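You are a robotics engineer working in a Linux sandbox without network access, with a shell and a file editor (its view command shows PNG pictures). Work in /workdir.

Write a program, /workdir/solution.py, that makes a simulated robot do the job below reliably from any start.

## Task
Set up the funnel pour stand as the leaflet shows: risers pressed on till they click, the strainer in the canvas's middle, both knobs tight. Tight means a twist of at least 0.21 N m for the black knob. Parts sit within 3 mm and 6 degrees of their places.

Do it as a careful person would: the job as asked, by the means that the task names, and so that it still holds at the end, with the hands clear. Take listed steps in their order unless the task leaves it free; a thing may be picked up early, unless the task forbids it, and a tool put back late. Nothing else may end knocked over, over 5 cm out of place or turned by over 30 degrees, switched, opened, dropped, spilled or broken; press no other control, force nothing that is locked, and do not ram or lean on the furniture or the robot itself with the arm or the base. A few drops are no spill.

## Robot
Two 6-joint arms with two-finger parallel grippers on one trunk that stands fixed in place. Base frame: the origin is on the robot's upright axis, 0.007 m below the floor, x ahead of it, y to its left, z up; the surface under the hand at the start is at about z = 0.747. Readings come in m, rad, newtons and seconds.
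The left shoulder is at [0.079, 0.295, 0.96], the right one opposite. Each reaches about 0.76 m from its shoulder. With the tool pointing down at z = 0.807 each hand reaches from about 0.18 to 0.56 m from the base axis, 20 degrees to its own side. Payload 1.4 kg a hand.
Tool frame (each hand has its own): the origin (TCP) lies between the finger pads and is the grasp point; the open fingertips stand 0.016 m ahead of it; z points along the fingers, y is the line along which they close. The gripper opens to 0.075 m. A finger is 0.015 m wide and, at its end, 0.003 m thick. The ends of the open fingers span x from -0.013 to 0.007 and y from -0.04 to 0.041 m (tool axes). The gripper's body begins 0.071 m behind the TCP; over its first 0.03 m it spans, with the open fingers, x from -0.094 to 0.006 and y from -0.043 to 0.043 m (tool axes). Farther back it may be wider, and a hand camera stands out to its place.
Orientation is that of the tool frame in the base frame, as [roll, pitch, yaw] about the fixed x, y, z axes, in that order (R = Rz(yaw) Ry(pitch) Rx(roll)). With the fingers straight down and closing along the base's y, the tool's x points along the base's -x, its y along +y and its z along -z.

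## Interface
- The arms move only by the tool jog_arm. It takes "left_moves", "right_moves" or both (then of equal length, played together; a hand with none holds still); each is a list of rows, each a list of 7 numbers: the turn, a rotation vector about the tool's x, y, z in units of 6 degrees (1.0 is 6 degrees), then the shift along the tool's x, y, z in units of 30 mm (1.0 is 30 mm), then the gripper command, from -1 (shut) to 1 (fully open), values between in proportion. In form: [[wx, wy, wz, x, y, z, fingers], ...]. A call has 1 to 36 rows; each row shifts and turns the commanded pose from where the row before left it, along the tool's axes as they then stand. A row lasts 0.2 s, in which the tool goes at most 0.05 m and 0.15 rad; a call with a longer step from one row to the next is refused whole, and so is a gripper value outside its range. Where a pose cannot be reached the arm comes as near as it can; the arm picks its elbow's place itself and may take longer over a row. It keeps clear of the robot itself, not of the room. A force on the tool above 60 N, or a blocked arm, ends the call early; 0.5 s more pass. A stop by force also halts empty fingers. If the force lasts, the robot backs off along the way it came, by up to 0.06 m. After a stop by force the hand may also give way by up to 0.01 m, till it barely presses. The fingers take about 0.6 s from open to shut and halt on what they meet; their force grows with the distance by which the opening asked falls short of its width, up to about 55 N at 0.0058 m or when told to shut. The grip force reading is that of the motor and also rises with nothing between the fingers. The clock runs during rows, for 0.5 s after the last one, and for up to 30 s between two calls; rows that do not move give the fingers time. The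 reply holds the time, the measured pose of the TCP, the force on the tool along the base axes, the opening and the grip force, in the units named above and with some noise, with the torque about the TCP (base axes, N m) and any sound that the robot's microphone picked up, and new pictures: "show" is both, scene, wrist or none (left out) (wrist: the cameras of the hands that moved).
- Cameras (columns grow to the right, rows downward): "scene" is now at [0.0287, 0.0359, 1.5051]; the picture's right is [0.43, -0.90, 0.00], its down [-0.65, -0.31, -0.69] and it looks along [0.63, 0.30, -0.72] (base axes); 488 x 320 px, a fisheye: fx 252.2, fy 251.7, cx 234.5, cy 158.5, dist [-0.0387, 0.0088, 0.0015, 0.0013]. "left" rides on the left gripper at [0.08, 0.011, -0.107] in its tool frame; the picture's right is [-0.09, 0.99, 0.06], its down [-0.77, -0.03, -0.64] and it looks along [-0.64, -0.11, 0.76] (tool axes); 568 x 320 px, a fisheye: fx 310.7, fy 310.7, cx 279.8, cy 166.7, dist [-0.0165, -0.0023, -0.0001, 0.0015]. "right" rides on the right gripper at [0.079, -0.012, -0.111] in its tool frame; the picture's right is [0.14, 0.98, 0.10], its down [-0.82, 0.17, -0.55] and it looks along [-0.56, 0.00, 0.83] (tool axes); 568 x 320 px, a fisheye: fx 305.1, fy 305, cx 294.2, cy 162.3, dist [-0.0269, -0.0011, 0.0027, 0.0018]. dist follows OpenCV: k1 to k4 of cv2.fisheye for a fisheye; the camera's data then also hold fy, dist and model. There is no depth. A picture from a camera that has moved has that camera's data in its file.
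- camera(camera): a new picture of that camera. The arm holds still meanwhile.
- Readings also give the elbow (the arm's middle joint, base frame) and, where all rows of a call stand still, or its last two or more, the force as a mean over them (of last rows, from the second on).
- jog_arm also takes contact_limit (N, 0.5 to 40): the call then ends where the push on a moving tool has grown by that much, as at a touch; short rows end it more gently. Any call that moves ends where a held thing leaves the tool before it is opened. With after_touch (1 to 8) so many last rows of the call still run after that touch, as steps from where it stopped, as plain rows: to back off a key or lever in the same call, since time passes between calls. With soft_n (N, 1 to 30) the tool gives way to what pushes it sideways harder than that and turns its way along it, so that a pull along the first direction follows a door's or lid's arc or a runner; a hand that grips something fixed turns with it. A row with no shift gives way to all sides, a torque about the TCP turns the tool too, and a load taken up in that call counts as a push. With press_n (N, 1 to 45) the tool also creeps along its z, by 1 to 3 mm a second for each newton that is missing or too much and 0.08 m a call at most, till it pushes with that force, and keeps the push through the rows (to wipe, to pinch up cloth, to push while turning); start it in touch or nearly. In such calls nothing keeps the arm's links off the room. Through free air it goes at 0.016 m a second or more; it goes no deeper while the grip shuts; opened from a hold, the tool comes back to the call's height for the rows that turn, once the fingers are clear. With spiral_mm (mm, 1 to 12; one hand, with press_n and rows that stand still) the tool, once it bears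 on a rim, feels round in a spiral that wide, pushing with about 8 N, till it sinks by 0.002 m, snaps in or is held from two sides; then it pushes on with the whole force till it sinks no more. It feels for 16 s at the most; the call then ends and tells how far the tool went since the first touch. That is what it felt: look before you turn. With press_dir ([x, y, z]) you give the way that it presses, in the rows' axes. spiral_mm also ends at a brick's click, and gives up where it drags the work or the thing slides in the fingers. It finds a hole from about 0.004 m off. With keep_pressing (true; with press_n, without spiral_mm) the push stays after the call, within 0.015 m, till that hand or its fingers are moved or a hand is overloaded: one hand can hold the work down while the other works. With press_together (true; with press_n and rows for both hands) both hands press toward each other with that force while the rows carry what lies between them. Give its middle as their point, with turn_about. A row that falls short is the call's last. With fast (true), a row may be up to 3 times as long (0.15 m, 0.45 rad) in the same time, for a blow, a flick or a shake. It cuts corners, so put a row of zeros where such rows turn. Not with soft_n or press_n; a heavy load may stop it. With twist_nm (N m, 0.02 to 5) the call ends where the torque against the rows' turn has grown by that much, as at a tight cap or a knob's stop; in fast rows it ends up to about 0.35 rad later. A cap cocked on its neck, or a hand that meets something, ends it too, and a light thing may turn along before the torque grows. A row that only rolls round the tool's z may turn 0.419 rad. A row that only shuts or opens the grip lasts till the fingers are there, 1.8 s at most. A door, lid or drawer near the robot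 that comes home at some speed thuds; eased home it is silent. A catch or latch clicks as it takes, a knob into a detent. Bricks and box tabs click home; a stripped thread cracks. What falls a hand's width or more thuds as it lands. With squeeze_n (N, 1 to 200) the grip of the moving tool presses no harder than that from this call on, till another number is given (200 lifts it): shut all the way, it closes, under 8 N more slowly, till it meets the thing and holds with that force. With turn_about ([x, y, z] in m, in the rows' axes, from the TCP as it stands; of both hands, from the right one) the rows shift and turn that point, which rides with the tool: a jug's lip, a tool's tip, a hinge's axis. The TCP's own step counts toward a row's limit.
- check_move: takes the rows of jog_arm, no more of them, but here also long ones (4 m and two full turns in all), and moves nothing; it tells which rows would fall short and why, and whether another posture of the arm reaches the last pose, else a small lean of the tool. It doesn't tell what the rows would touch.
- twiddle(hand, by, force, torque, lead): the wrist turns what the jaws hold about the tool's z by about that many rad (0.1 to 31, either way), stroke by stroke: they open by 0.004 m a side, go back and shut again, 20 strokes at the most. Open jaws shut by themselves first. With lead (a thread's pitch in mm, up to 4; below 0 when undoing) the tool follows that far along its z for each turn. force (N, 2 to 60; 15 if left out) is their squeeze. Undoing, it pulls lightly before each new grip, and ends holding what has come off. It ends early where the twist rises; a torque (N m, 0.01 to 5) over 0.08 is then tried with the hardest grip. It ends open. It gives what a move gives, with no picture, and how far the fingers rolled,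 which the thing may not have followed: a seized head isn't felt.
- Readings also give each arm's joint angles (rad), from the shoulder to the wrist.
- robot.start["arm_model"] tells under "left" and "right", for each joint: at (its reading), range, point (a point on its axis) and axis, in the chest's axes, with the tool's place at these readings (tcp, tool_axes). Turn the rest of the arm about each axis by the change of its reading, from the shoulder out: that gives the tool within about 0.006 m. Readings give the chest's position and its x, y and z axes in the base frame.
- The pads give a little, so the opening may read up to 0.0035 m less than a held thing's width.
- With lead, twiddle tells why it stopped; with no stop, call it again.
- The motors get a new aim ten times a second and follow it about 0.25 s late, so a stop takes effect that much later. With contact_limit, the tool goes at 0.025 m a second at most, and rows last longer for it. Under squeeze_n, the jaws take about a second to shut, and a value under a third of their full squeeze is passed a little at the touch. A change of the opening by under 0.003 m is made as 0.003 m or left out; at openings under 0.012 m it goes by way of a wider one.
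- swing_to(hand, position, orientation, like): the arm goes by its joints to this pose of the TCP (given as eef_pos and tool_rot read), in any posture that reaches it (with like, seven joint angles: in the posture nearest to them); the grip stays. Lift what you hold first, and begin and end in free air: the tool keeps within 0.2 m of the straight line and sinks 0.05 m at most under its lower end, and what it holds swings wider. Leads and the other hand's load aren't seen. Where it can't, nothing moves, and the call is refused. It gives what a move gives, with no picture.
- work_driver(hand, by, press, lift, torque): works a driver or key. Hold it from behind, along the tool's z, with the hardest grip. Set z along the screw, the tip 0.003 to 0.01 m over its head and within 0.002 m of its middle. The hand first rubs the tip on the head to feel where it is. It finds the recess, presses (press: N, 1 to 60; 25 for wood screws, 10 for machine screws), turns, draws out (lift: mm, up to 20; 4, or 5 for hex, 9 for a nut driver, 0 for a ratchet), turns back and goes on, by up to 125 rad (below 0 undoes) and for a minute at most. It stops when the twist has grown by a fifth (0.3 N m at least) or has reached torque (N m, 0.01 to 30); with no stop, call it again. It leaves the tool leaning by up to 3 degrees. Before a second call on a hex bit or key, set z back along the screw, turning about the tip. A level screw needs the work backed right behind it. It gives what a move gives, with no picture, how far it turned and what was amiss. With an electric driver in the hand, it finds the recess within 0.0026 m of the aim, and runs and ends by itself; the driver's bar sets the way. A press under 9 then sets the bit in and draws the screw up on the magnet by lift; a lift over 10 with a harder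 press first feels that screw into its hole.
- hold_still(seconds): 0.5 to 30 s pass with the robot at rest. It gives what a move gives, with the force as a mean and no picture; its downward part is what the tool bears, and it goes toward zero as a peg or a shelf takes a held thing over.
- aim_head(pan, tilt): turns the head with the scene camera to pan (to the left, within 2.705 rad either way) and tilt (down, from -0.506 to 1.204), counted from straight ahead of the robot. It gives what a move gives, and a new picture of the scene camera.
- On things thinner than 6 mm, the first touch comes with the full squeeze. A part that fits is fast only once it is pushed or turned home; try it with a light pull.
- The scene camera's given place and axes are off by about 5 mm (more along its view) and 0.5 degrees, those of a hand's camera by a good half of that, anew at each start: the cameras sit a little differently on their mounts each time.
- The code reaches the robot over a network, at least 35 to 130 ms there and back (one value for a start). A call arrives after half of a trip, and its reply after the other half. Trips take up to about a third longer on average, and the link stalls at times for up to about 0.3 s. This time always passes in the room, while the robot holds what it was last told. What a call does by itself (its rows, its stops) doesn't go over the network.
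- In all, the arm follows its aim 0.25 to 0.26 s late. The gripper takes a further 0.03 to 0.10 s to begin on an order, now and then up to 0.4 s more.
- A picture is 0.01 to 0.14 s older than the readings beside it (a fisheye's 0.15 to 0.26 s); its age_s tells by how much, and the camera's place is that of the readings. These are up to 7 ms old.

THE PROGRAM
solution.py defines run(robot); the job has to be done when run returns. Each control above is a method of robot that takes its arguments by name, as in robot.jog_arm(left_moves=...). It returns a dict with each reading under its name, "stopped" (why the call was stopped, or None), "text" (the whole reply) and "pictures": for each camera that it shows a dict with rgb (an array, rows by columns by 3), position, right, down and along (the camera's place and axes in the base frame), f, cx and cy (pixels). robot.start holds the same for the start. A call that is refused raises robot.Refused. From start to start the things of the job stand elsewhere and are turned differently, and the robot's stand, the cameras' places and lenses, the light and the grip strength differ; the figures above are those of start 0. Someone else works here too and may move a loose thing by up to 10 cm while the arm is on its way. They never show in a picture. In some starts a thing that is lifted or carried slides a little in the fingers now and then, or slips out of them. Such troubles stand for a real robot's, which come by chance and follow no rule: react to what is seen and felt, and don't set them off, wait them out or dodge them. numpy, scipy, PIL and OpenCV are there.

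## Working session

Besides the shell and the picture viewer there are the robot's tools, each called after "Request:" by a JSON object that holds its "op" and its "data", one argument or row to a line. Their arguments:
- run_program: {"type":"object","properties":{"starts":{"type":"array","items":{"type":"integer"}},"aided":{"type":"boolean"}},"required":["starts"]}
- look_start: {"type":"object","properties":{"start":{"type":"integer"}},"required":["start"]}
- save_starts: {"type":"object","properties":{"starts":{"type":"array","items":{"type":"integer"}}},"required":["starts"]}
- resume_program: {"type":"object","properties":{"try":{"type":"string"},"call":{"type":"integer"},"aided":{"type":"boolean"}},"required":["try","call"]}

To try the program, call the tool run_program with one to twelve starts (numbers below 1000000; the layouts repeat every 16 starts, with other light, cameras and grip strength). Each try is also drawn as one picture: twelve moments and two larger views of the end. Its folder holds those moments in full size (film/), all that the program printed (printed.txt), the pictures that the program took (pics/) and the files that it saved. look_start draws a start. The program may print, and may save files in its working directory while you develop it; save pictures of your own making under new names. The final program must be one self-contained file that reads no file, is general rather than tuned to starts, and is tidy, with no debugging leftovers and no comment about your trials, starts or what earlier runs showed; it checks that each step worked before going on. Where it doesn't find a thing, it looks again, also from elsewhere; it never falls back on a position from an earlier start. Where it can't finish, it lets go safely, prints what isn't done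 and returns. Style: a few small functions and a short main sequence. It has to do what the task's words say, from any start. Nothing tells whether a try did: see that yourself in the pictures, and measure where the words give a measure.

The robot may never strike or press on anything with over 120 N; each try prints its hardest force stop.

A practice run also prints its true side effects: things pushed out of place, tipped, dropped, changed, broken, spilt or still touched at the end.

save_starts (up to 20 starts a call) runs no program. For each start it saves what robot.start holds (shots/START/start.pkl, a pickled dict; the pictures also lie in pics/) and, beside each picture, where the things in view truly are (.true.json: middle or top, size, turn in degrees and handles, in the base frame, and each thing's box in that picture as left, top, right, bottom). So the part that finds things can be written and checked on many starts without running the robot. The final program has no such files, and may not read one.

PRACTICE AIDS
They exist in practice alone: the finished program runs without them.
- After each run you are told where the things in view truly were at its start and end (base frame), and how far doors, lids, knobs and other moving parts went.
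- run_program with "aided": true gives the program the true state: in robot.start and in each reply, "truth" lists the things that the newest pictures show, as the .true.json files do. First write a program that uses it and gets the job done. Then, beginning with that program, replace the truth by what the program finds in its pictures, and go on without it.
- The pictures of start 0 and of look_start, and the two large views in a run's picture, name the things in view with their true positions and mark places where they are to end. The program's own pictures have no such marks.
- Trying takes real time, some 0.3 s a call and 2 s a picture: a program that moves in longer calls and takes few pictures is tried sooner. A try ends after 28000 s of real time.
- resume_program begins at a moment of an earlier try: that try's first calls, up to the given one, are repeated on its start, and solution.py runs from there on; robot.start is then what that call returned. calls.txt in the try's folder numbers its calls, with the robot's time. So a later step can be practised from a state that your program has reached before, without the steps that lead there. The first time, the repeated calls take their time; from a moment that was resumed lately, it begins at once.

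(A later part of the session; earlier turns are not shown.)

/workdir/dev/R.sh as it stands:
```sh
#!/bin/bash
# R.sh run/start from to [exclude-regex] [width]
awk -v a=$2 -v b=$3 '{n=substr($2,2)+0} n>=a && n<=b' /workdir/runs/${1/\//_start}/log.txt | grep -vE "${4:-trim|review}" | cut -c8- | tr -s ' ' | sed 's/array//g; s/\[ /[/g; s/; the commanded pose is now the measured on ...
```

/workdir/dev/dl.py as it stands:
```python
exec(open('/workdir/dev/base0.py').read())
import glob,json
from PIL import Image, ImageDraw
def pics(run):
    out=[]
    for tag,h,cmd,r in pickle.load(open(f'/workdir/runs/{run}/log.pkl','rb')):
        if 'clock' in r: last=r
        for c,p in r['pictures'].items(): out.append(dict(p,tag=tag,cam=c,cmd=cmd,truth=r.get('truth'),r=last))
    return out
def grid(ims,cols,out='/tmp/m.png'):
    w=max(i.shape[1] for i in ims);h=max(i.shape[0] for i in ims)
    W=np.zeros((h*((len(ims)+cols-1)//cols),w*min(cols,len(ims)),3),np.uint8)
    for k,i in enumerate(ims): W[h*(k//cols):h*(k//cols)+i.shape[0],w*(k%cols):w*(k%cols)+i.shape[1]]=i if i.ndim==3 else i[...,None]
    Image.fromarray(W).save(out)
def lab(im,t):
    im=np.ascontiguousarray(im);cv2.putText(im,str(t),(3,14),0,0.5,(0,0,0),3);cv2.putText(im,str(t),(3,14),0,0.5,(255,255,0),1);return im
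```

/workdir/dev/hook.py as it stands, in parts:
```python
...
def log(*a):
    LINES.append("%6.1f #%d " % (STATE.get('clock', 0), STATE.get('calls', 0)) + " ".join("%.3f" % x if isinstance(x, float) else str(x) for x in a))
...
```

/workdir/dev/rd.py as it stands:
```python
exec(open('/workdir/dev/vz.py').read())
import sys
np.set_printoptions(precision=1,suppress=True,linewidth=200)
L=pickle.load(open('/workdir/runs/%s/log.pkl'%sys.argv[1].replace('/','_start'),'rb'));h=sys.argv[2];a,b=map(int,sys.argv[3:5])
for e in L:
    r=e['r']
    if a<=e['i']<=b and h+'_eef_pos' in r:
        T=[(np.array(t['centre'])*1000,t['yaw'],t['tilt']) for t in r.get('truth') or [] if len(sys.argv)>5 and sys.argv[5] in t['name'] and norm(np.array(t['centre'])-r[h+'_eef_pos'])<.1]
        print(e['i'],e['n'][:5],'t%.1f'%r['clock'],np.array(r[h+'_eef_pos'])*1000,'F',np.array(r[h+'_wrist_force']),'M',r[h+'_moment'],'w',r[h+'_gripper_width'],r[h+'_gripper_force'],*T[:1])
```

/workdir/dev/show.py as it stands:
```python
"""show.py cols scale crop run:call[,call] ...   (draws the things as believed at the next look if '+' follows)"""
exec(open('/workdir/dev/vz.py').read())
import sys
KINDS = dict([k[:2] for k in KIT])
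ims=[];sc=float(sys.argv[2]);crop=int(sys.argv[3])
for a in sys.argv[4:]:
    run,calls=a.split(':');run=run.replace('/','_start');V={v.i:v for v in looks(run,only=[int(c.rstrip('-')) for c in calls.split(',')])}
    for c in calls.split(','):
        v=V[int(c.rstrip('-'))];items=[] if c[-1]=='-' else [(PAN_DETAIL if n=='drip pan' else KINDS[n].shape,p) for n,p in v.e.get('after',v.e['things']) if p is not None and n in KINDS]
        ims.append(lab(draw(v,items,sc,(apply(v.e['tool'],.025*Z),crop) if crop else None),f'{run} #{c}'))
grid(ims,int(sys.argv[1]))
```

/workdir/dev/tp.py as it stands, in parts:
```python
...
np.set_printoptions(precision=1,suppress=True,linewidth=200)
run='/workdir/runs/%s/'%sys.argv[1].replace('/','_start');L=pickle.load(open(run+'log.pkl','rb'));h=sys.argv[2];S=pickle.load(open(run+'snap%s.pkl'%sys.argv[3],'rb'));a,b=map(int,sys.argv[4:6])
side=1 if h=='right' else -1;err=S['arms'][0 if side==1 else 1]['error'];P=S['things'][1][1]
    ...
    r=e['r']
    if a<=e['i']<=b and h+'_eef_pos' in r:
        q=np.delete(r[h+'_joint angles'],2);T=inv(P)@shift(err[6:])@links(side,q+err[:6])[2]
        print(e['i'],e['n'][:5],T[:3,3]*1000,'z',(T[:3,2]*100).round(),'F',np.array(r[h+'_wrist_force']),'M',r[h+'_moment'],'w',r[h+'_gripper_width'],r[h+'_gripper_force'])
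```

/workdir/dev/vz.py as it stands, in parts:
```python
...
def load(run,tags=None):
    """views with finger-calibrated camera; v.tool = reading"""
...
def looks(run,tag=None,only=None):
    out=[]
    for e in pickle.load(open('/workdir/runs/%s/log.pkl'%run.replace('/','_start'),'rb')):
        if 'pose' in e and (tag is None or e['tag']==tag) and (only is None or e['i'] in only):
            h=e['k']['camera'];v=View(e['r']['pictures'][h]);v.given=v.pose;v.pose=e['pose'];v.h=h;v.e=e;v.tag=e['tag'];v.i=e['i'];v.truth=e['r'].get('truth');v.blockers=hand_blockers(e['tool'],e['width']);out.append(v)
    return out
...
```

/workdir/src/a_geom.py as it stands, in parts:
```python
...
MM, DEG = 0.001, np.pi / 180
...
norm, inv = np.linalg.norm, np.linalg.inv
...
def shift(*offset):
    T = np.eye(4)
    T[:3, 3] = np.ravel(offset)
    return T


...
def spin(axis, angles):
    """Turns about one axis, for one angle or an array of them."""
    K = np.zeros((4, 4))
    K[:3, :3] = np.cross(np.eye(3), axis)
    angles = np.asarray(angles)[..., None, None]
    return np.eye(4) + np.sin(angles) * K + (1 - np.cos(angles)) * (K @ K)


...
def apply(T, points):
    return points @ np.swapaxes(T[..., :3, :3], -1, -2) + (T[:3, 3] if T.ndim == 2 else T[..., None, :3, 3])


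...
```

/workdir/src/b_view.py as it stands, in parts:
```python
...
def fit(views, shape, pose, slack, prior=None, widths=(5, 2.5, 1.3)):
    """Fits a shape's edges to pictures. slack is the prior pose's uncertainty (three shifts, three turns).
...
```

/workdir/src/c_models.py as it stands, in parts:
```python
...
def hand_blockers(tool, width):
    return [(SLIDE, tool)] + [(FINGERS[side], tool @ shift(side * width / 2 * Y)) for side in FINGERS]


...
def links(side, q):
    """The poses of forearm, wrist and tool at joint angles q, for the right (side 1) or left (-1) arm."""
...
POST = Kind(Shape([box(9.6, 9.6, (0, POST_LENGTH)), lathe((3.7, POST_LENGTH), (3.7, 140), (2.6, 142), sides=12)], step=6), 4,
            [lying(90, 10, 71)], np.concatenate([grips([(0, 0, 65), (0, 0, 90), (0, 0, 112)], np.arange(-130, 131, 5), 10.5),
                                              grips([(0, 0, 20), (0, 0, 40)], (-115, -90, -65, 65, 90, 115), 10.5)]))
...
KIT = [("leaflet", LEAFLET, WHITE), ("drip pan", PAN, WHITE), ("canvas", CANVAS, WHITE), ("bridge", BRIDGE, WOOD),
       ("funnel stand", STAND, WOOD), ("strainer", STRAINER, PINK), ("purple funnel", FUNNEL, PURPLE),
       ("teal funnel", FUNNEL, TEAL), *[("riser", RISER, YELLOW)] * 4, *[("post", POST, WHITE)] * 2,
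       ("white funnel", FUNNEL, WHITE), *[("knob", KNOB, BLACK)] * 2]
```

View /tmp/m.png

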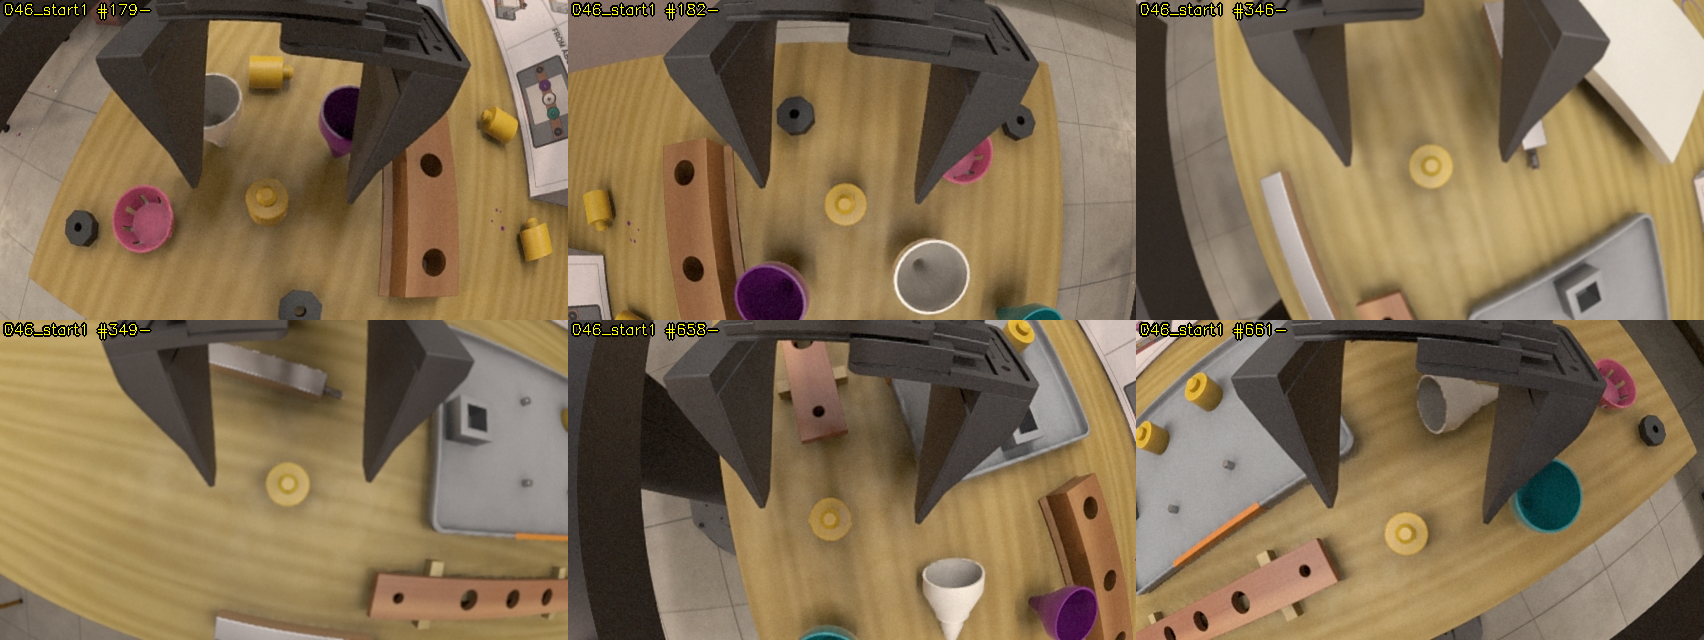

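```bash
cd /workdir && cat > /tmp/t.py <<'E'
exec(open('/workdir/dev/vz.py').read())
np.set_printoptions(precision=2,suppress=True,linewidth=200)
for v in looks('046/0',only=[894,926,928,930,966,1123,1125,1127]):
    h=v.e['hold'];v.pose=v.e['mount'];v.blockers=hand_blockers(np.eye(4),v.e['width'])
    print(v.i,np.array([fit([v],POST.shape,shift(.01*Z)@spin(Y,a*DEG)@shift(-.01*Z)@h,POST.play,widths=(2,1.3))[1] for a in range(-8,9,1)]))
E
python3 /tmp/t.py; python3 dev/show.py 4 3 60 046/0:926,926-,928-,930-,1123,1123-,1125-,1127
```

```text
894 [0.49 0.48 0.47 0.49 0.55 0.54 0.54 0.53 0.52 0.51 0.49 0.47 0.43 0.41 0.39 0.37 0.36]
926 [0.32 0.33 0.34 0.37 0.38 0.39 0.4  0.43 0.48 0.44 0.39 0.39 0.39 0.38 0.38 0.36 0.31]
928 [0.38 0.42 0.42 0.45 0.47 0.48 0.45 0.45 0.47 0.45 0.47 0.5  0.57 0.54 0.49 0.47 0.42]
930 [0.38 0.41 0.43 0.44 0.46 0.47 0.44 0.47 0.48 0.45 0.46 0.49 0.56 0.56 0.5  0.48 0.45]
966 [0.38 0.41 0.43 0.45 0.48 0.46 0.45 0.48 0.47 0.46 0.46 0.49 0.56 0.57 0.51 0.49 0.47]
1123 [0.19 0.18 0.21 0.27 0.23 0.22 0.36 0.4  0.44 0.43 0.41 0.38 0.24 0.2  0.19 0.22 0.24]
1125 [0.13 0.14 0.14 0.2  0.21 0.5  0.48 0.48 0.52 0.5  0.54 0.49 0.26 0.19 0.21 0.22 0.23]
1127 [0.12 0.14 0.19 0.2  0.2  0.51 0.5  0.5  0.53 0.53 0.56 0.49 0.27 0.2  0.19 0.2  0.22]
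```

View /tmp/m.png

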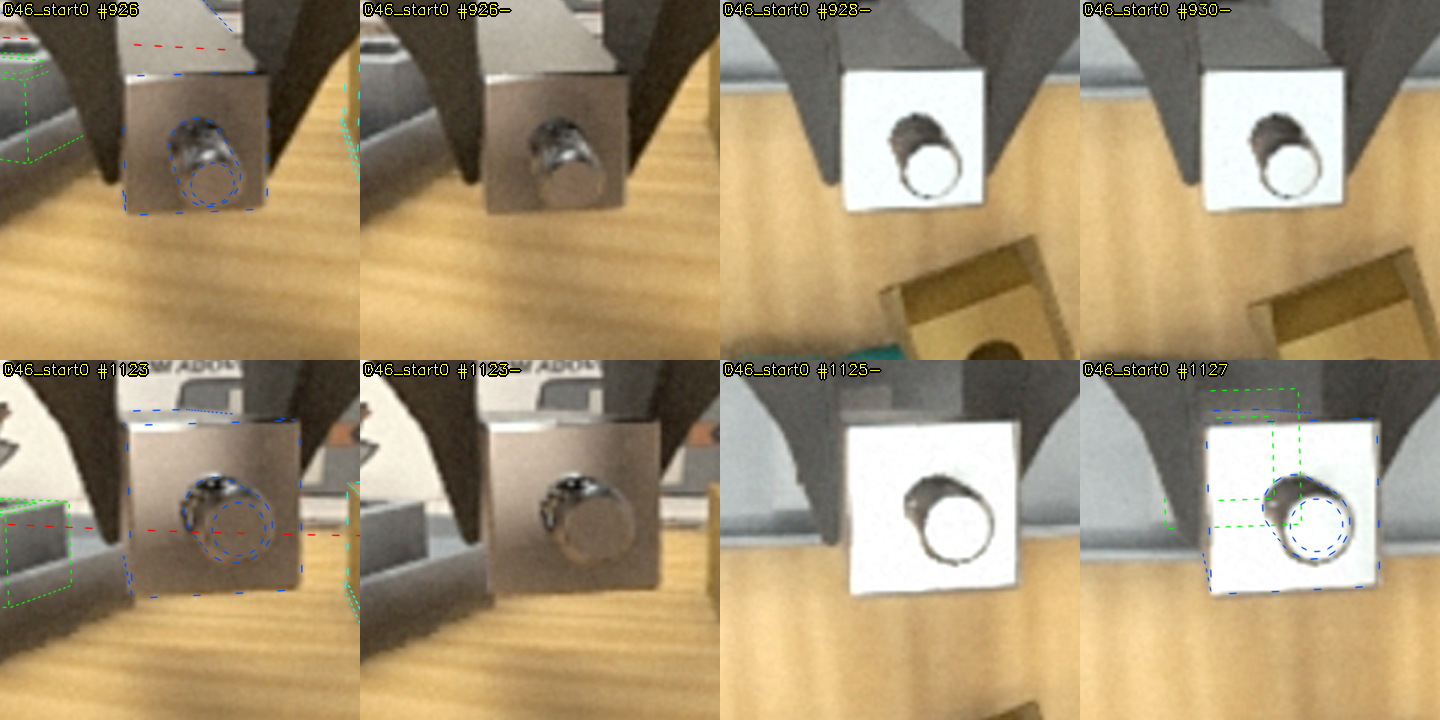

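```bash
cd /workdir && dev/R.sh 046/1 298 346 "xxx" 150 | awk 'NR<14 || NR>42'; dev/R.sh 046/0 649 661 xxx 150; dev/R.sh 046/3 222 444 "trim|review|hold|push|anchor|at grasp|table|refit|gripped|anew" 140
```

```text
#299 hold 0.565 [0.2 0.1 -0.3 -1.5 -3.6 -1.8]
#301 trim (0, 1, 0) [-0.9 -0.7 -4. -4.6 -0.1 -2. ] [-0.4 -0.5 -0.3] [-0.7 1.5 0.3 -1. -2.4 -1.5]
#302 trim (0, 1, 0) [-0.4 -0.5 -4. -1.8 -1.1 -2.2] [1.4 0.9 0.4] [-0.8 1.3 0.2 -1.4 -2.3 -1.3]
#303 trim (0, 1, 0) [1.4 0.9 -4. 5.6 -4.2 2.5] [1.3 1.1 -0.6] [-0.7 1.2 -0. -1.8 1.5 1.5]
#304 trim (0, 1, 0) [1.3 1.1 -4. 7.7 -0.8 2. ] [-0.1 -0.2 -0.8] [-0.6 1.3 0. -2. 1.6 1.6]
#305 trim (0, 1, 0) [-0.1 -0.2 -4. 1.1 3.8 -1. ] [0. 0.9 -3.7] [-0.8 1.9 -0. -3.3 1.9 1.7]
#306 trim (0, 1, 0) [0. 0.9 -4. 6.3 5.4 0.2] [-0.2 3. -3.4] [-0.9 2. 0. -4. 3.5 1.8]
#307 trim (0, 0, 0) [-0.2 3. -4. 20. 5.6 -3.8] [-0.3 2.8 -3.5] [-1.1 2. -0. -4.5 5.1 1.6]
#308 trim (0, 0, 0) [-0.3 2.8 -4. 16. 2.8 -5.8] [-0.3 1.8 -3.7] [-0.5 2. 0. -4.9 5.4 1.6]
#309 trim (0, 1, 0) [-0.3 1.8 -4. 15.9 2.5 -8.6] [-0.6 3. -3.9] [-0.9 2.2 0. -5.3 5.2 -1.5]
#310 trim (0, 0, 0) [-0.6 3. -4. 19.8 4.9 -6.6] [-0.7 2.8 -3.9] [-0.8 2.2 -0. -4.7 5.7 -1.2]
#311 trim (0, 0, 0) [-0.7 2.8 -4. 20.5 8.7 -4.8] [-0.4 2.9 -4.1] [-0.8 2.2 -0. -4.9 5.6 1.3]
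#312 trim (0, 0, 0) [-0.4 2.9 -4. 21.1 9.1 -3.4] [-0.6 2.9 -3.9] [-0.7 2.1 0. -4.8 5.7 1.6]
#346 locate riser 0.143 (([0.4, 1.9, -0.1]), ([0., 0., 1.]))
#649 refit canvas 0.577 [-0.5 -1.4 0.7 3.5 -0.4 14.1]
#652 trim (1, 1, 1) [12.2 6.7 2.5 0.4 3.9 -1.5] [3.8 2.6 2.7] [-6.4 2.1 -5.2 5.6 -1.9 -0.6]
#653 trim (1, 0, 0) [3.8 2.6 2.7 8.2 7.8 -3.1] [-0.6 0.4 2.9] [-6.2 1.9 -2.9 3.2 -1.9 -1. ]
#654 trim (1, 1, 1) [-0.6 0.4 2.9 -49.8 27. -5.6] [9.2 -3.7 2.6] [-1.8 1.9 -4.6 7. -0.2 1.6]
#655 trim (1, 1, 0) [9.2 -3.7 2.6 -12.6 18.3 -8.7] [9.4 -0.9 1.9] [-4.1 -0.6 -3.5 4.6 -1.4 0.7]
#656 trim (1, 1, 1) [9.4 -0.9 1.9 -18. 5.7 -13.6] [3.6 2. -0.2] [-4.7 1.6 -5.3 4.4 -1.2 -1.2]
#657 trim (1, 1, 0) [3.6 2. -0.2 0.5 -3.7 -5. ] [1. 0.2 2. ] [-4.9 1.6 -2.5 1.2 -1.1 -2. ]
#658 trim (1, 1, 1) [1. 0.2 2. -40. 14.9 -6.6] [0.7 0.3 2.8] [-4.8 1.7 -5.1 6.1 1.7 1.1]
#659 trim (0, 1, 0) [0.7 0.3 2.8 -32. 9.9 -6.5] [-0.2 1.5 -3. ] [-4.6 -0.5 -3.5 2. 1.7 -2. ]
#660 trim (1, 1, 1) [-0.2 1.5 -3. -55.4 25.3 -4.7] [16.8 -7.6 -0.6] [-3.5 1.7 -5.7 4. 1.7 -0.2]
#660 at grasp [11.5 -6.6 12.6 0.3 29.3 -5. ]
#661 gripped 0.017 0.022
#222 DONE riser TRUE [-41.7 41.3 7.5] tilt 0 yaw 19 ERR [-0.3 0.7 1. ]
#222 SNAP riser
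#225 locate riser 0.610 (([2.1, 1.6, 0.1]), ([-0.9, -0.4, -0. ]))
#225 plan riser take [0. inf] put [0. 0.] total 9.241 spot 13 arm 0 grip 25 1.460 [0.6 0.2 -0.8] [0.3 0.5 -0.8] [0.4 -0.4 0.8]
#245 plan riser take [0. inf] put [0. 0.] total 7.771 spot 13 arm 0 grip 39 0.000 [0.6 0.2 -0.8] [0.3 0.5 -0.8] [0.4 -0.4 0.8]
#262 locate riser 0.591 (([-0.4, -1.4, -0. ]), ([0., -0., 1.]))
#262 plan riser take [0. inf] put [0. 0.] total 0.005 spot 0 arm 0 grip 18 0.000 [-0. 0. -1.] [-0. 0. -1.] [0.5 0. 0.8]
#273 plan riser take [0. inf] put [0. 0.] total 0.006 spot 0 arm 0 grip 39 0.000 [0. -0. -1.] [-0. 0. -1.] [0.5 0. 0.8]
#275 line [-2.9 -7.1 33.5 -14.1 6.1 -10.4] TRUE [39.4 34.7 42.5] tilt 1 yaw -34 ERR [-0.2 0.5 -0.5]
#278 line [-0.3 -1. 17.7 5.9 -16. 3.2] TRUE [41.3 39.7 26.5] tilt 0 yaw -33 ERR [0.1 1.2 -0.3]
#287 felt [0. 0. 0.] [-0.3 2.3 8.6 -3.8 -10.4 2. ] TRUE [40.3 41.7 18.5] tilt 0 yaw -33 ERR [1.2 2.6 -1.4]
#299 felt [0. 0. 0.] [-1.8 1.4 8.7 8.1 6.1 5.1] TRUE [39.3 41.7 18.5] tilt 1 yaw -33 ERR [1. 1.5 -1.3]
#313 felt [1.4 0.8 0. ] [-0.9 2.5 8.9 8.2 3.7 -0.4] TRUE [39.3 41.7 18.5] tilt 0 yaw -33 ERR [1.9 2.6 -1.1]
#322 felt [0. 1.6 0. ] [-2.7 2.9 8.9 -6.9 21.3 -1. ] TRUE [37.3 40.7 18.5] tilt 2 yaw -33 ERR [2.4 4.4 -1.1]
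#334 felt [-1.4 0.8 0. ] [-3.2 0.7 9.5 -18.4 22.3 3.3] TRUE [37.3 38.7 18.5] tilt 2 yaw -33 ERR [1.9 4.4 -0.5]
#344 felt [-1.4 -0.8 0. ] [-1.4 0.2 9.3 -24.9 13.3 -0.3] TRUE [37.3 38.7 18.5] tilt 2 yaw -33 ERR [3.5 4. -0.7]
#357 felt [-0. -1.6 0. ] [-0.1 1. 9. -19.2 5.1 2.4] TRUE [39.3 38.7 18.5] tilt 2 yaw -33 ERR [2.6 4.7 -1. ]
#366 felt [1.4 -0.8 0. ] [0.4 3.3 9.2 -20.3 8.1 0. ] TRUE [38.3 39.7 18.5] tilt 2 yaw -33 ERR [4.2 6. -0.8]
#378 felt [3. 1.2 0. ] [-3.3 4.5 9.1 -19.4 23.5 5.8] TRUE [35.3 40.6 18.5] tilt 2 yaw -32 ERR [3.8 6.3 -1. ]
#386 felt [1.2 3. 0. ] [-4.6 2.2 9.4 -29.6 27.4 2.3] TRUE [35.3 38.6 19.5] tilt 3 yaw -32 ERR [2.6 6.2 -1.6]
#401 felt [-1.2 3. 0. ] [-4.7 0.9 9.3 -29.4 13.8 0.2] TRUE [35.3 37.6 18.5] tilt 2 yaw -33 ERR [2.2 5.8 -0.7]
#409 felt [-3. 1.2 0. ] [-1.7 -2. 9.3 -24. -23.4 1.3] TRUE [36.4 34.6 18.5] tilt 2 yaw -33 ERR [3.4 5.8 -0.7]
#420 felt [-3. -1.2 0. ] [0.3 -0.9 9.4 -34. -26.1 5.4] TRUE [37.4 33.7 18.5] tilt 3 yaw -32 ERR [4.4 8.1 -0.7]
#438 felt [-1.2 -3. 0. ] [1.9 1.3 -1. -9.1 5.2 -7.2] TRUE [42.3 41.7 8.5] tilt 1 yaw -33 ERR [1.7 1.7 -1. ]
#440 > jog_arm heard: snap
#444 DONE riser TRUE [42.3 41.7 7.5] tilt 0 yaw -33 ERR [-0.3 0.3 1. ]
#444 SNAP riser
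```

```bash
cd /workdir && dev/R.sh 046/3 366 421 "xxx" 150 | sed 's/trim //'; python3 dev/rd.py 046/3 right 401 409
```

```text
#366 (0, 1, 0) [-1.3 -0.9 -4. -8.4 -18.7 -1.2] [-2. -0.4 -4. ] [0.7 2.1 0.4 -1.8 1.6 1.3]
#366 felt [1.4 -0.8 0. ] [0.4 3.3 9.2 -20.3 8.1 0. ] TRUE [38.3 39.7 18.5] tilt 2 yaw -33 ERR [4.2 6. -0.8]
#367 (0, 1, 0) [-0.2 1.8 6.6 -8.6 -20.1 0.3] [1. -0.1 4.6] [-0. -1.3 0.2 1.3 -1.9 1. ]
#368 (0, 1, 0) [1. -0.1 4.6 -8.6 -18.3 -2. ] [-2.2 -0.4 -2.3] [0.2 -1.1 0.1 1.8 0.9 1. ]
#369 (0, 0, 0) [-2.2 -0.4 -2.3 -12.7 -3.9 1.6] [-2.1 -0.3 -2.3] [0.1 -1.1 0. 2.6 -1.5 -0.8]
#370 (0, 0, 0) [-2.1 -0.3 -2.3 -11.6 -3.3 -2.1] [1.1 3. -2.1] [0.6 -1.1 0. 1.6 -1.7 1.3]
#371 (0, 1, 0) [1.1 3. -2.1 -4.6 -20. -0.2] [-0.4 0.3 -2.3] [1. 1.2 -0. -1.3 -1.3 1.4]
#372 (0, 1, 0) [-0.6 0.1 -4. -22. -19.1 2.1] [0.6 0.5 2.3] [0.9 1. 0. -1.2 -1.5 -1. ]
#373 (0, 1, 0) [0.6 0.5 -4. -18.6 -26.1 -1.1] [-1.2 -0.9 -2.6] [0.9 1.2 0. -1.1 -1.5 -1. ]
#374 (0, 1, 0) [-1.2 -0.9 -4. -22.9 -19.3 -1.5] [-2.4 -1.8 -3.8] [0.8 1.4 0. -0.4 -1.5 -0.9]
#375 (0, 1, 0) [-2.4 -1.8 -4. -25.9 -14.4 -2.6] [-2. -2.8 -3.8] [0.6 1.7 -0. 1.8 -1.3 1.2]
#376 (0, 1, 0) [-2. -2.8 -4. -27.8 -14.1 -5.5] [-1.9 -2.5 -4. ] [0.7 1.8 0.3 2.1 1.7 1.2]
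#377 (0, 1, 0) [-1.9 -2.5 -4. -26.9 -17.3 -0. ] [-2. -1.8 -3.6] [0.8 2. 0.2 2.5 2. -1.2]
#378 (0, 1, 0) [-2. -1.8 -4. -24.5 -18.2 1.3] [-1.7 -2.1 -3.7] [0.7 2.2 0.4 2.7 2.2 -0.9]
#378 felt [3. 1.2 0. ] [-3.3 4.5 9.1 -19.4 23.5 5.8] TRUE [35.3 40.6 18.5] tilt 2 yaw -32 ERR [3.8 6.3 -1. ]
#379 (0, 1, 0) [-3.3 -0.2 6.7 -24.1 -18.8 -5.4] [3.7 2.9 4.2] [0.5 -1.3 0.1 1.6 -1.5 0.8]
#380 (0, 1, 0) [3.7 2.9 4.2 -11.2 -44.4 1.5] [0.4 -0.4 1.4] [0.4 -1.4 0.1 -0.9 -1.4 -0.9]
#381 (0, 1, 0) [0.3 -0.5 -4. -24.2 -30. -2.3] [-2.7 -1.5 -3.1] [0.6 1.2 0. -0.1 1.1 -0.8]
#382 (0, 1, 0) [-2.7 -1.5 -4. -29. -19.9 -1.9] [-3.3 -0.3 -2.2] [1. 1.4 0. 1.8 -1.1 -0.8]
#383 (0, 1, 0) [-3.3 -0.3 -4. -27.9 -21.6 1.1] [-2.1 -0.1 -2.6] [1. 1.5 0. 2.1 -1.6 -1. ]
#384 (0, 1, 0) [-2.1 -0.1 -4. -27.9 -27.8 0.9] [-1.7 -1.4 -3.8] [0.7 1.8 0.1 2.2 -2. -1.3]
#385 (0, 1, 0) [-1.7 -1.4 -4. -29.9 -27.5 -0.7] [-0.5 -2.6 -3.9] [0.2 2. 0.1 2.2 1.2 -1.4]
#386 (0, 1, 0) [-0.5 -2.6 -4. -29.7 -29.1 -2.9] [-1.2 -1.6 -3.6] [0.5 2.2 0.2 2.4 1.9 -1.3]
#386 felt [1.2 3. 0. ] [-4.6 2.2 9.4 -29.6 27.4 2.3] TRUE [35.3 38.6 19.5] tilt 3 yaw -32 ERR [2.6 6.2 -1.6]
#387 (1, 1, 0) [-3.5 -1.5 6.4 -28.3 -28.9 -1.7] [-0.3 6.8 4.5] [2.3 -1.4 0.2 1.6 1.9 1.5]
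#388 (0, 1, 0) [-0.3 6.8 4.5 21.6 -27.8 1.2] [0.1 1.3 0. ] [2.2 -1.3 -0. -1.4 -1.7 1. ]
#389 (0, 0, 0) [0.1 1.3 0. -4.1 -30.5 5.7] [-1.5 -1.4 -1.8] [2.2 -1.2 0. -1. -1.4 -1.3]
#390 (0, 0, 0) [-1.5 -1.4 -1.8 -17.2 -25.1 3.3] [-1.2 -2. -2. ] [2.1 -1.2 0.1 1.8 1.2 -1.3]
#391 (0, 0, 0) [-1.2 -2. -2. -18.4 -24.6 -1.3] [0.2 1. -1.4] [2.1 -1.2 -0. 1.7 1. -1.2]
#392 (0, 0, 0) [0.2 1. -1.4 -6.4 -29.3 -1.6] [-1.9 0.6 -1.3] [2.4 -1.2 0. -0.5 -1.4 1.4]
#393 (0, 0, 0) [-1.9 0.6 -1.3 -9.9 -22.5 -3.6] [-1.3 -1.1 -1.8] [2.2 -1.2 0. 1.6 -1.6 1. ]
#394 (0, 0, 0) [-1.3 -1.1 -1.8 -15.7 -25.8 3.4] [0.4 -0.2 -1.7] [2.3 -1.2 -0. 1.6 -1.3 -1. ]
#395 (0, 1, 0) [0.2 -0.3 -4. -13.7 -32.2 -0.7] [-1.1 -1.3 -2.9] [2.1 1.2 0. -0.8 1. -1. ]
#396 (0, 1, 0) [-1.1 -1.3 -4. -14.6 -25.7 -2.6] [-1.3 -0.8 -0.1] [2.2 1.2 -0. -0.1 1.1 -0.9]
#397 (0, 1, 0) [-1.3 -0.8 -4. -12.2 -26.9 -2. ] [-0.7 -0.5 -1.9] [2.2 1.3 0. -0.1 1. -0.7]
#398 (0, 1, 0) [-0.7 -0.5 -4. -10.3 -30.1 -3.7] [-0.9 0.3 -3.6] [2.3 1.6 0.1 -1.4 0.9 1.3]
#399 (0, 1, 0) [-0.9 0.3 -4. -8. -30.2 -4.3] [-2. -0.4 -3.9] [2.3 1.7 0.4 -1.9 -1.3 1.3]
#400 (0, 1, 0) [-2. -0.4 -4. -9.7 -28.8 -0.6] [-1.9 -1.8 -3.8] [2.2 2. 0.1 -1.3 -1.4 1.1]
#401 (0, 1, 0) [-1.9 -1.8 -4. -14.4 -28.1 -1. ] [-2.4 -1.8 -3.8] [2.3 2.2 0.4 1.1 1.2 1. ]
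#401 felt [-1.2 3. 0. ] [-4.7 0.9 9.3 -29.4 13.8 0.2] TRUE [35.3 37.6 18.5] tilt 2 yaw -33 ERR [2.2 5.8 -0.7]
#402 (1, 1, 0) [-3.9 -3.4 6.4 -14.6 -29. 0.2] [1.6 0.1 4.2] [2.3 -1.4 0.3 1.5 1.8 1.3]
#403 (0, 1, 0) [1.6 0.1 4.2 17.4 -34. -6.3] [-0.4 0.5 0.9] [2.3 -1.4 0.2 1.6 1.5 1.3]
#404 (0, 1, 0) [-0.5 0.4 -4. 20.4 -24.8 -0.6] [-0.8 -1.3 -1.5] [1.9 1.2 -0.1 -0.5 -1.4 1.2]
#405 (0, 1, 0) [-0.8 -1.3 -4. 18.7 -20.9 -2.8] [-0.2 -0.6 -1.9] [2. 1.3 -0.1 -0.5 1.4 0.9]
#406 (0, 1, 0) [-0.2 -0.6 -4. 20.4 -26.1 2.7] [-0.4 -0.5 -3.7] [2. 1.5 -0. -1.2 1.5 -1.6]
#407 (0, 1, 0) [-0.4 -0.5 -4. 21.4 -25.6 4.4] [-0.1 -0.8 -3.9] [2. 1.8 -0. -1.4 1.7 -0.8]
#408 (0, 1, 0) [-0.1 -0.8 -4. 19.3 -24.3 -10.1] [-0.3 -0.5 -3.7] [2. 2. 0.1 -1.7 1.9 2. ]
#409 (0, 1, 0) [-0.3 -0.5 -4. 20.4 -23.9 -11.8] [-1.1 -0.7 -4. ] [2. 2.1 0.7 -2.6 1.9 1.9]
#409 felt [-3. 1.2 0. ] [-1.7 -2. 9.3 -24. -23.4 1.3] TRUE [36.4 34.6 18.5] tilt 2 yaw -33 ERR [3.4 5.8 -0.7]
#410 (1, 1, 0) [-1. -3. 6.4 22.7 -24.6 -1.3] [0.8 -1.6 4.4] [-1.7 -1.3 0.3 2. -1.3 -1.1]
#411 (0, 1, 0) [0.8 -1.6 4.4 25.9 -30.8 -3.8] [3.2 2.8 3.6] [-1.4 -1.6 0.2 0.8 1.1 0.8]
#412 (0, 1, 0) [3.2 2.8 3.6 42.2 -40.9 2.3] [-0.4 0.5 -1.9] [-1.5 -1.4 0. -1.2 -1.4 -0.8]
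#413 (0, 1, 0) [-0.6 0.3 -4. 32.2 -22.6 -3.6] [-2.3 0.8 0.6] [-0.9 0.8 0.4 -1. -1.4 1.4]
#414 (0, 1, 0) [-2.3 0.8 -4. 29.6 -25.3 -1.5] [-2.5 -1.8 -3.1] [-1. 1.1 0.1 -0.2 -1.6 1.2]
#415 (0, 1, 0) [-2.5 -1.8 -4. 19.5 -25.2 0.3] [-1.2 -2.4 -2.3] [-1.3 1.3 0.1 1.5 -1.4 -1.4]
#416 (0, 1, 0) [-1.2 -2.4 -4. 20.1 -29.7 0.4] [-0.7 -1.5 -3.6] [-1.1 1.5 0.1 1.7 1.7 -1. ]
#417 (0, 1, 0) [-0.7 -1.5 -4. 21.2 -32.5 -5.2] [-0.8 -1.4 -3.8] [-1.1 1.7 0.2 1.6 2. 1.5]
#418 (0, 1, 0) [-0.8 -1.4 -4. 21.8 -32.5 -7. ] [-1.3 -1.5 -4. ] [-1.1 1.8 0.5 1.1 2.2 1.2]
#419 (0, 1, 0) [-1.3 -1.5 -4. 23.8 -33.4 1. ] [-1.8 -1.5 -3.8] [-1. 2. 0.6 0.9 2.5 -1.1]
#420 (0, 1, 0) [-1.8 -1.5 -4. 23.3 -33.4 -0.3] [-2.1 -1. -4. ] [-0.8 2.1 1. 0.5 2.5 -0.7]
#420 felt [-3. -1.2 0. ] [0.3 -0.9 9.4 -34. -26.1 5.4] TRUE [37.4 33.7 18.5] tilt 3 yaw -32 ERR [4.4 8.1 -0.7]
#421 (1, 1, 1) [-0.2 -2.6 6.3 25.1 -34.7 -5.4] [1. 0.6 4.6] [-0.9 -1.6 1.9 -2. -0.9 -1. ]
401 jog_a t736.6 [462.6  38.6 785. ] F [-6.3 -5.   5.4] M [-0.13, 0.0, 0.05] w 0.0286 54.1
402 jog_a t738.4 [457.8  36.4 788.6] F [ 2.2  1.3 -1.1] M [0.09, -0.01, 0.07] w 0.0286 53.9
403 jog_a t739.8 [459.6  36.1 792.1] F [ 4.9  2.8 -2.8] M [0.07, -0.03, 0.08] w 0.0286 53.9
404 jog_a t741.4 [459.3  38.4 788.2] F [-5.9 -5.9  1. ] M [-0.04, 0.0, 0.05] w 0.0286 53.7
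405 jog_a t742.8 [459.3  37.1 785.8] F [-7.2 -6.   2.3] M [-0.01, 0.06, 0.09] w 0.0286 53.9
406 jog_a t744.2 [459.4  37.1 785.4] F [-7.2 -5.7  4. ] M [-0.07, 0.05, -0.05] w 0.0286 53.6
407 jog_a t745.6 [459.1  37.3 785.3] F [-4.8 -4.8  5.1] M [-0.01, 0.09, -0.06] w 0.0286 53.6
408 jog_a t747.0 [459.4  37.1 784.9] F [-8.6 -6.   5.3] M [-0.09, 0.06, 0.07] w 0.0286 54.0
409 jog_a t748.4 [460.1  37.2 784.7] F [-8.9 -7.7  7. ] M [-0.08, -0.04, 0.08] w 0.0286 54.0
```

```bash
cd /workdir && cat > dev/er.py <<'E'
"""er.py run hand snapcall from to name [step]: believed minus true centre of the held part (base frame)"""
exec(open('/workdir/dev/vz.py').read())
import sys
np.set_printoptions(precision=1,suppress=True,linewidth=200)
run='/workdir/runs/%s/'%sys.argv[1].replace('/','_start');L=pickle.load(open(run+'log.pkl','rb'));h=sys.argv[2];S=pickle.load(open(run+'snap%s.pkl'%sys.argv[3],'rb'));a,b=map(int,sys.argv[4:6])
side=1 if h=='right' else -1;A=S['arms'][0 if side==1 else 1];err=A['error'];kind=dict(k[:2] for k in KIT)[sys.argv[6]];q0=None
for e in L:
    r=e['r']
    if a<=e['i']<=b and h+'_eef_pos' in r and e['i']%int((sys.argv+[1])[7])==0:
        q=np.delete(r[h+'_joint angles'],2);q0=q if q0 is None else q0;c=apply(shift(err[6:])@links(side,q+err[:6])[2]@A['hold'],kind.shape.centre)
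        t=min((t for t in r['truth'] if sys.argv[6] in t['name']),key=lambda t:norm(c-t['centre']));p=[t['centre'][:2] for t in r['truth'] if 'pan' in t['name']]
        print(e['i'],((q-q0)*1000).round().astype(int),(np.array(t['centre'])*1000).astype(int),t['tilt'],'E',(c-t['centre'])*1000,*p,np.array(r[h+'_wrist_force']).round().astype(int))
E
python3 dev/er.py 046/3 right 273 278 292 riser; python3 dev/er.py 046/3 right 273 300 408 riser 9;  python3 dev/er.py 046/3 right 273 409 440 riser
```

```text
279 [0 0 0 0 0 0] [460  22 787] 0 E [ 2.1 -6.8 -1.4] [0.42, 0.065] [-8 -5  1]
280 [-1 14 -4 -4 -3 -9] [459  22 782] 0 E [ 2.5 -7.  -2. ] [0.42, 0.065] [-9 -6  1]
281 [ -1  14  -2 -21  -3  -7] [462  24 781] 1 E [ 2.5 -7.  -1.4] [0.42, 0.065] [-6 -4  2]
282 [  0  19  -2 -19  -7  -6] [461  24 779] 0 E [ 1.7 -6.8 -1.7] [0.42, 0.065] [-5 -2  2]
283 [ -1  21  -2 -16  -9   5] [461  24 779] 0 E [ 1.4 -7.3 -2.5] [0.42, 0.065] [-9 -5  3]
284 [  0  22  -5 -16 -10  -6] [461  24 779] 0 E [ 1.2 -6.6 -2.2] [0.42, 0.065] [-6 -3  3]
285 [ -1  26 -11 -11  -7  -7] [461  24 779] 0 E [ 1.6 -7.5 -2.8] [0.42, 0.065] [-11  -6   5]
286 [ -1  29 -18  -7  -7 -13] [461  24 779] 0 E [ 1.9 -7.3 -2.5] [0.42, 0.065] [-10  -6   6]
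287 [ -5  35 -26  -2 -16 -11] [461  24 779] 0 E [ 2.5 -7.4 -3.1] [0.42, 0.065] [-10  -6   5]
288 [  0  15  -5 -11 -16  -7] [460  23 779] 0 E [ 1.6 -4.7  1.4] [0.42, 0.065] [11  9 -3]
290 [ 0 -7  0 -4 -7  1] [462  24 789] 1 E [ 1.2 -6.5  0.3] [0.42, 0.065] [ 9  6 -3]
291 [-1 -2  0 -4 -3  1] [462  22 788] 1 E [ 1.2 -6.  -1.3] [0.42, 0.065] [-4 -2  2]
292 [-1  3  0 -5 -7  3] [462  22 786] 0 E [ 0.4 -5.7 -1.5] [0.42, 0.065] [-2 -1  2]
306 [0 0 0 0 0 0] [462  24 786] 0 E [ 2.3 -5.5  1.4] [0.42, 0.065] [ 2  2 -3]
315 [  0   8  -5   9 -13  -7] [459  25 784] 1 E [ 2.1 -6.   1.4] [0.42, 0.065] [ 4  4 -4]
324 [ -4  24 -22  35 -16 -14] [455  23 781] 2 E [ 3.4 -7.5  1.1] [0.42, 0.065] [ 6  4 -4]
333 [ -5  42 -31  11 -34 -14] [458  27 779] 2 E [ 3.5 -6.4 -2.5] [0.42, 0.065] [-8 -6  5]
342 [ -7  47 -41  26 -27 -19] [458  27 779] 2 E [ 3.3 -9.1 -2.8] [0.42, 0.065] [-9 -7  4]
351 [ -5  35 -47  44  -9 -10] [458  23 782] 2 E [ 4.3 -7.   0.6] [0.42, 0.065] [ 4  4 -3]
360 [ -7  36 -48  26 -21 -22] [461  27 784] 1 E [ 4.1 -7.8 -1. ] [0.42, 0.065] [-7 -4  1]
369 [ -5  35 -62  42 -18 -19] [462  27 786] 1 E [ 3.2 -7.2  0.7] [0.42, 0.065] [ 9  7 -1]
378 [ -7  63 -71  33 -32 -26] [460  29 779] 2 E [ 4.2 -8.2 -2.9] [0.42, 0.065] [-9 -6  6]
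387 [  0  54 -76  75   1  -8] [457  22 779] 2 E [ 2.8 -6.7  1.3] [0.42, 0.065] [ 3  1 -3]
396 [  2  56 -75  53 -27 -15] [457  28 782] 2 E [ 3.2 -5.5 -1.7] [0.42, 0.065] [-3 -3  3]
405 [ 12  64 -85  72   1   4] [454  27 779] 2 E [ 3.8 -5.9 -1.4] [0.42, 0.065] [-7 -6  2]
409 [0 0 0 0 0 0] [454  28 779] 2 E [ 4.9 -6.6 -2.1] [0.42, 0.065] [-9 -8  7]
410 [-9 -8  0 14 -5 -7] [453  27 779] 3 E [ 6.3 -9.7  2. ] [0.42, 0.065] [ 5  4 -3]
411 [-9 -8  0 34  7  2] [451  23 780] 4 E [ 5.8 -9.9  0.7] [0.42, 0.065] [ 1  1 -5]
412 [ -9 -22   0  21   5  -7] [454  25 786] 3 E [ 6.9 -8.7  1.3] [0.42, 0.065] [ 5  5 -3]
413 [-12  -5  -5  16   2  -5] [454  25 782] 3 E [ 7.4 -9.5 -1.5] [0.42, 0.065] [-8 -6  1]
414 [-12  -3  -5   7  -7  -3] [454  27 781] 3 E [ 8.1 -9.2 -1.1] [0.42, 0.065] [-6 -3  2]
415 [-10   0  -5  11  -9  -5] [454  27 779] 3 E [ 6.  -9.  -0.5] [0.42, 0.065] [-6 -3  2]
416 [-10   2  -5  13  -5 -12] [453  27 779] 3 E [  6.4 -10.2  -1.6] [0.42, 0.065] [-10  -5   2]
417 [-10   4  -7  14  -5 -10] [453  27 779] 3 E [  6.4 -10.2  -2. ] [0.42, 0.065] [-10  -6   5]
418 [-10   7 -14  18  -3  -3] [453  27 779] 3 E [  7.3 -10.   -1.9] [0.42, 0.065] [-7 -4  5]
419 [-12  11 -19  20  -3  -8] [453  27 779] 3 E [  8.  -10.7  -2.6] [0.42, 0.065] [-6 -3  5]
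420 [-12  16 -28  27  -3 -14] [453  27 779] 3 E [  7.7 -10.9  -2.7] [0.42, 0.065] [-9 -6  6]
421 [-17 -57  98 -64  -9 -10] [458  20 779] 1 E [ 2.2 -6.   1.5] [0.42, 0.065] [11  8 -2]
422 [-17 -68 109 -61 -10 -14] [456  19 781] 1 E [ 2.1 -6.2  2.1] [0.42, 0.065] [ 3  4 -3]
423 [-17 -71 109 -64  -9 -15] [457  19 783] 1 E [ 2.2 -5.6  1.5] [0.42, 0.065] [ 2  2 -3]
424 [-17 -73 109 -76  -9 -15] [460  21 784] 0 E [ 2.  -5.8  1.4] [0.42, 0.065] [ 4  3 -3]
425 [-16 -78 109 -75 -10 -14] [461  22 787] 0 E [ 1.1 -5.9  0.9] [0.42, 0.065] [ 8  5 -3]
426 [-19 -68 109 -59  -5 -12] [457  19 785] 1 E [ 1.9 -7.9 -2.1] [0.42, 0.065] [-8 -6  0]
427 [-19 -68 109 -64 -10  -8] [457  19 785] 1 E [ 2.6 -6.4 -1.9] [0.42, 0.065] [-8 -6  1]
428 [-19 -68 109 -80 -16 -12] [460  22 785] 0 E [ 2.1 -6.5 -1.6] [0.42, 0.065] [-4 -2  1]
429 [-17 -68 109 -78 -19 -14] [459  22 785] 1 E [ 1.8 -5.6 -1.5] [0.42, 0.065] [-4 -2  1]
430 [-17 -68 109 -69 -10 -19] [459  21 785] 1 E [ 0.6 -7.2 -1.9] [0.42, 0.065] [-6 -3  1]
431 [-19 -56 109 -73  -7 -15] [457  19 779] 1 E [ 2.7 -6.9 -1.8] [0.42, 0.065] [-7 -5  2]
432 [-19 -56 109 -80 -16 -12] [458  21 779] 1 E [ 2.4 -6.6 -1.4] [0.42, 0.065] [-9 -6  4]
433 [ -19  -42  109 -103  -16  -14] [461  22 772] 1 E [ 1.8 -6.  -1. ] [0.42, 0.065] [-6 -2  3]
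434 [ -19  -40  109 -101  -16  -14] [461  22 772] 1 E [ 1.1 -6.5 -2. ] [0.42, 0.065] [-2 -2  3]
435 [ -17  -36  109 -104  -16  -19] [461  22 770] 1 E [ 0.3 -5.8 -1.9] [0.42, 0.065] [0 0 2]
436 [ -19  -33  109 -103  -12  -15] [461  22 769] 1 E [ 0.8 -7.5 -2.5] [0.42, 0.065] [-7 -5  3]
437 [ -19  -33  109 -103  -16   -8] [461  22 769] 1 E [ 0.7 -6.8 -2.3] [0.42, 0.065] [-5 -3  5]
438 [-19 -29 102 -97 -19 -10] [461  22 769] 1 E [ 0.3 -6.5 -2.4] [0.42, 0.065] [-6 -3  6]
439 [-17 -29 102 -99 -12 -10] [461  22 769] 1 E [ 0.7 -6.4 -2.7] [0.42, 0.065] [2 1 5]
440 [-17 -24 103 -99 -10 -10] [461  22 768] 0 E [-0.2 -7.4 -4.5] [0.42, 0.065] [-4 -1 11]
```

```bash
cd /workdir && python3 - <<'E'
import pickle,numpy as np
L=pickle.load(open('runs/046_start0/log.pkl','rb'))
for e in L:
    if 643<=e['i']<=662 and 'right_eef_pos' in e['r']:
        r=e['r'];print(e['i'],r['right_joint angles'],r['right_wrist_force'],r['right_moment'],r['right_elbow'],len(e['k'].get('right_moves',[])))
E
python3 dev/show.py 2 1.6 0 046/0:666-,649-
```

```text
643 [-1.161, 0.124, 0.0, 1.609, 1.4, 1.573, -0.068] [0.6, 0.6, 0.4] [-0.01, 0.03, 0.01] [0.081, -0.3478, 1.222] 0
644 [1.255, 1.086, 0.0, 1.405, -0.269, 2.409, -0.927] [-3.3, -7.9, 3.4] [-0.03, 0.1, 0.03] [0.1389, -0.0589, 1.0829] 36
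645 [1.255, 1.091, 0.0, 1.405, -0.29, 2.41, -0.929] [-3.1, -6.8, 3.6] [-0.02, 0.08, 0.07] [0.139, -0.058, 1.0821] 2
647 [1.215, 1.166, 0.0, 1.234, -0.213, 2.424, -0.915] [-4.7, -11.3, 4.4] [0.08, 0.01, 0.1] [0.152, -0.054, 1.0641] 6
648 [1.199, 1.194, 0.0, 1.208, -0.182, 2.41, -0.927] [-5.2, -11.0, 4.1] [0.13, -0.07, -0.12] [0.1562, -0.0531, 1.0569] 5
650 [1.189, 1.208, 0.0, 1.206, -0.239, 2.391, -0.951] [-5.9, -10.2, 3.7] [-0.04, 0.01, -0.07] [0.16, -0.0521, 1.0542] 5
651 [1.178, 1.232, 0.0, 1.161, -0.227, 2.384, -0.967] [-5.2, -10.7, 4.6] [0.09, -0.1, -0.07] [0.163, -0.051, 1.048] 5
652 [1.168, 1.264, 0.0, 1.098, -0.202, 2.377, -0.983] [-5.7, -11.3, 5.2] [0.06, -0.13, -0.08] [0.166, -0.05, 1.0399] 5
653 [1.161, 1.269, 0.0, 1.121, -0.291, 2.367, -0.984] [-1.2, 1.0, 4.4] [-0.07, -0.04, 0.0] [0.1681, -0.0499, 1.0379] 4
654 [1.182, 1.272, 0.0, 1.093, -0.225, 2.386, -0.976] [-1.3, -8.7, 5.6] [0.07, -0.06, 0.08] [0.163, -0.048, 1.0381] 5
655 [1.176, 1.248, 0.0, 1.124, -0.23, 2.37, -0.967] [5.2, 10.4, -6.0] [-0.01, -0.09, -0.06] [0.164, -0.0499, 1.0443] 6
656 [1.166, 1.251, 0.0, 1.1, -0.185, 2.367, -0.97] [-4.4, -10.1, 3.7] [0.1, -0.09, -0.06] [0.167, -0.051, 1.043] 6
657 [1.162, 1.262, 0.0, 1.115, -0.26, 2.363, -0.976] [-1.1, 0.5, 3.5] [-0.02, 0.04, -0.09] [0.168, -0.0509, 1.0399] 4
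658 [1.162, 1.265, 0.0, 1.107, -0.243, 2.367, -0.97] [-4.4, -10.4, 4.3] [0.05, 0.01, 0.13] [0.168, -0.0509, 1.0399] 4
659 [1.161, 1.244, 0.0, 1.14, -0.29, 2.37, -0.979] [5.0, 13.1, -6.1] [0.0, 0.12, 0.06] [0.1669, -0.0518, 1.0449] 6
660 [1.192, 1.25, 0.0, 1.107, -0.199, 2.374, -0.96] [-3.9, -10.9, 3.4] [0.04, 0.02, 0.08] [0.1597, -0.0492, 1.043] 6
661 [1.192, 1.25, 0.0, 1.096, -0.208, 2.395, -0.976] [-2.6, -6.0, 3.5] [-0.1, -0.26, 0.11] [0.16, -0.049, 1.0439] 1
662 [1.171, 1.15, 0.0, 1.117, -0.133, 2.375, -0.969] [3.5, 9.8, -4.0] [0.03, -0.17, 0.05] [0.161, -0.0591, 1.068] 7
```

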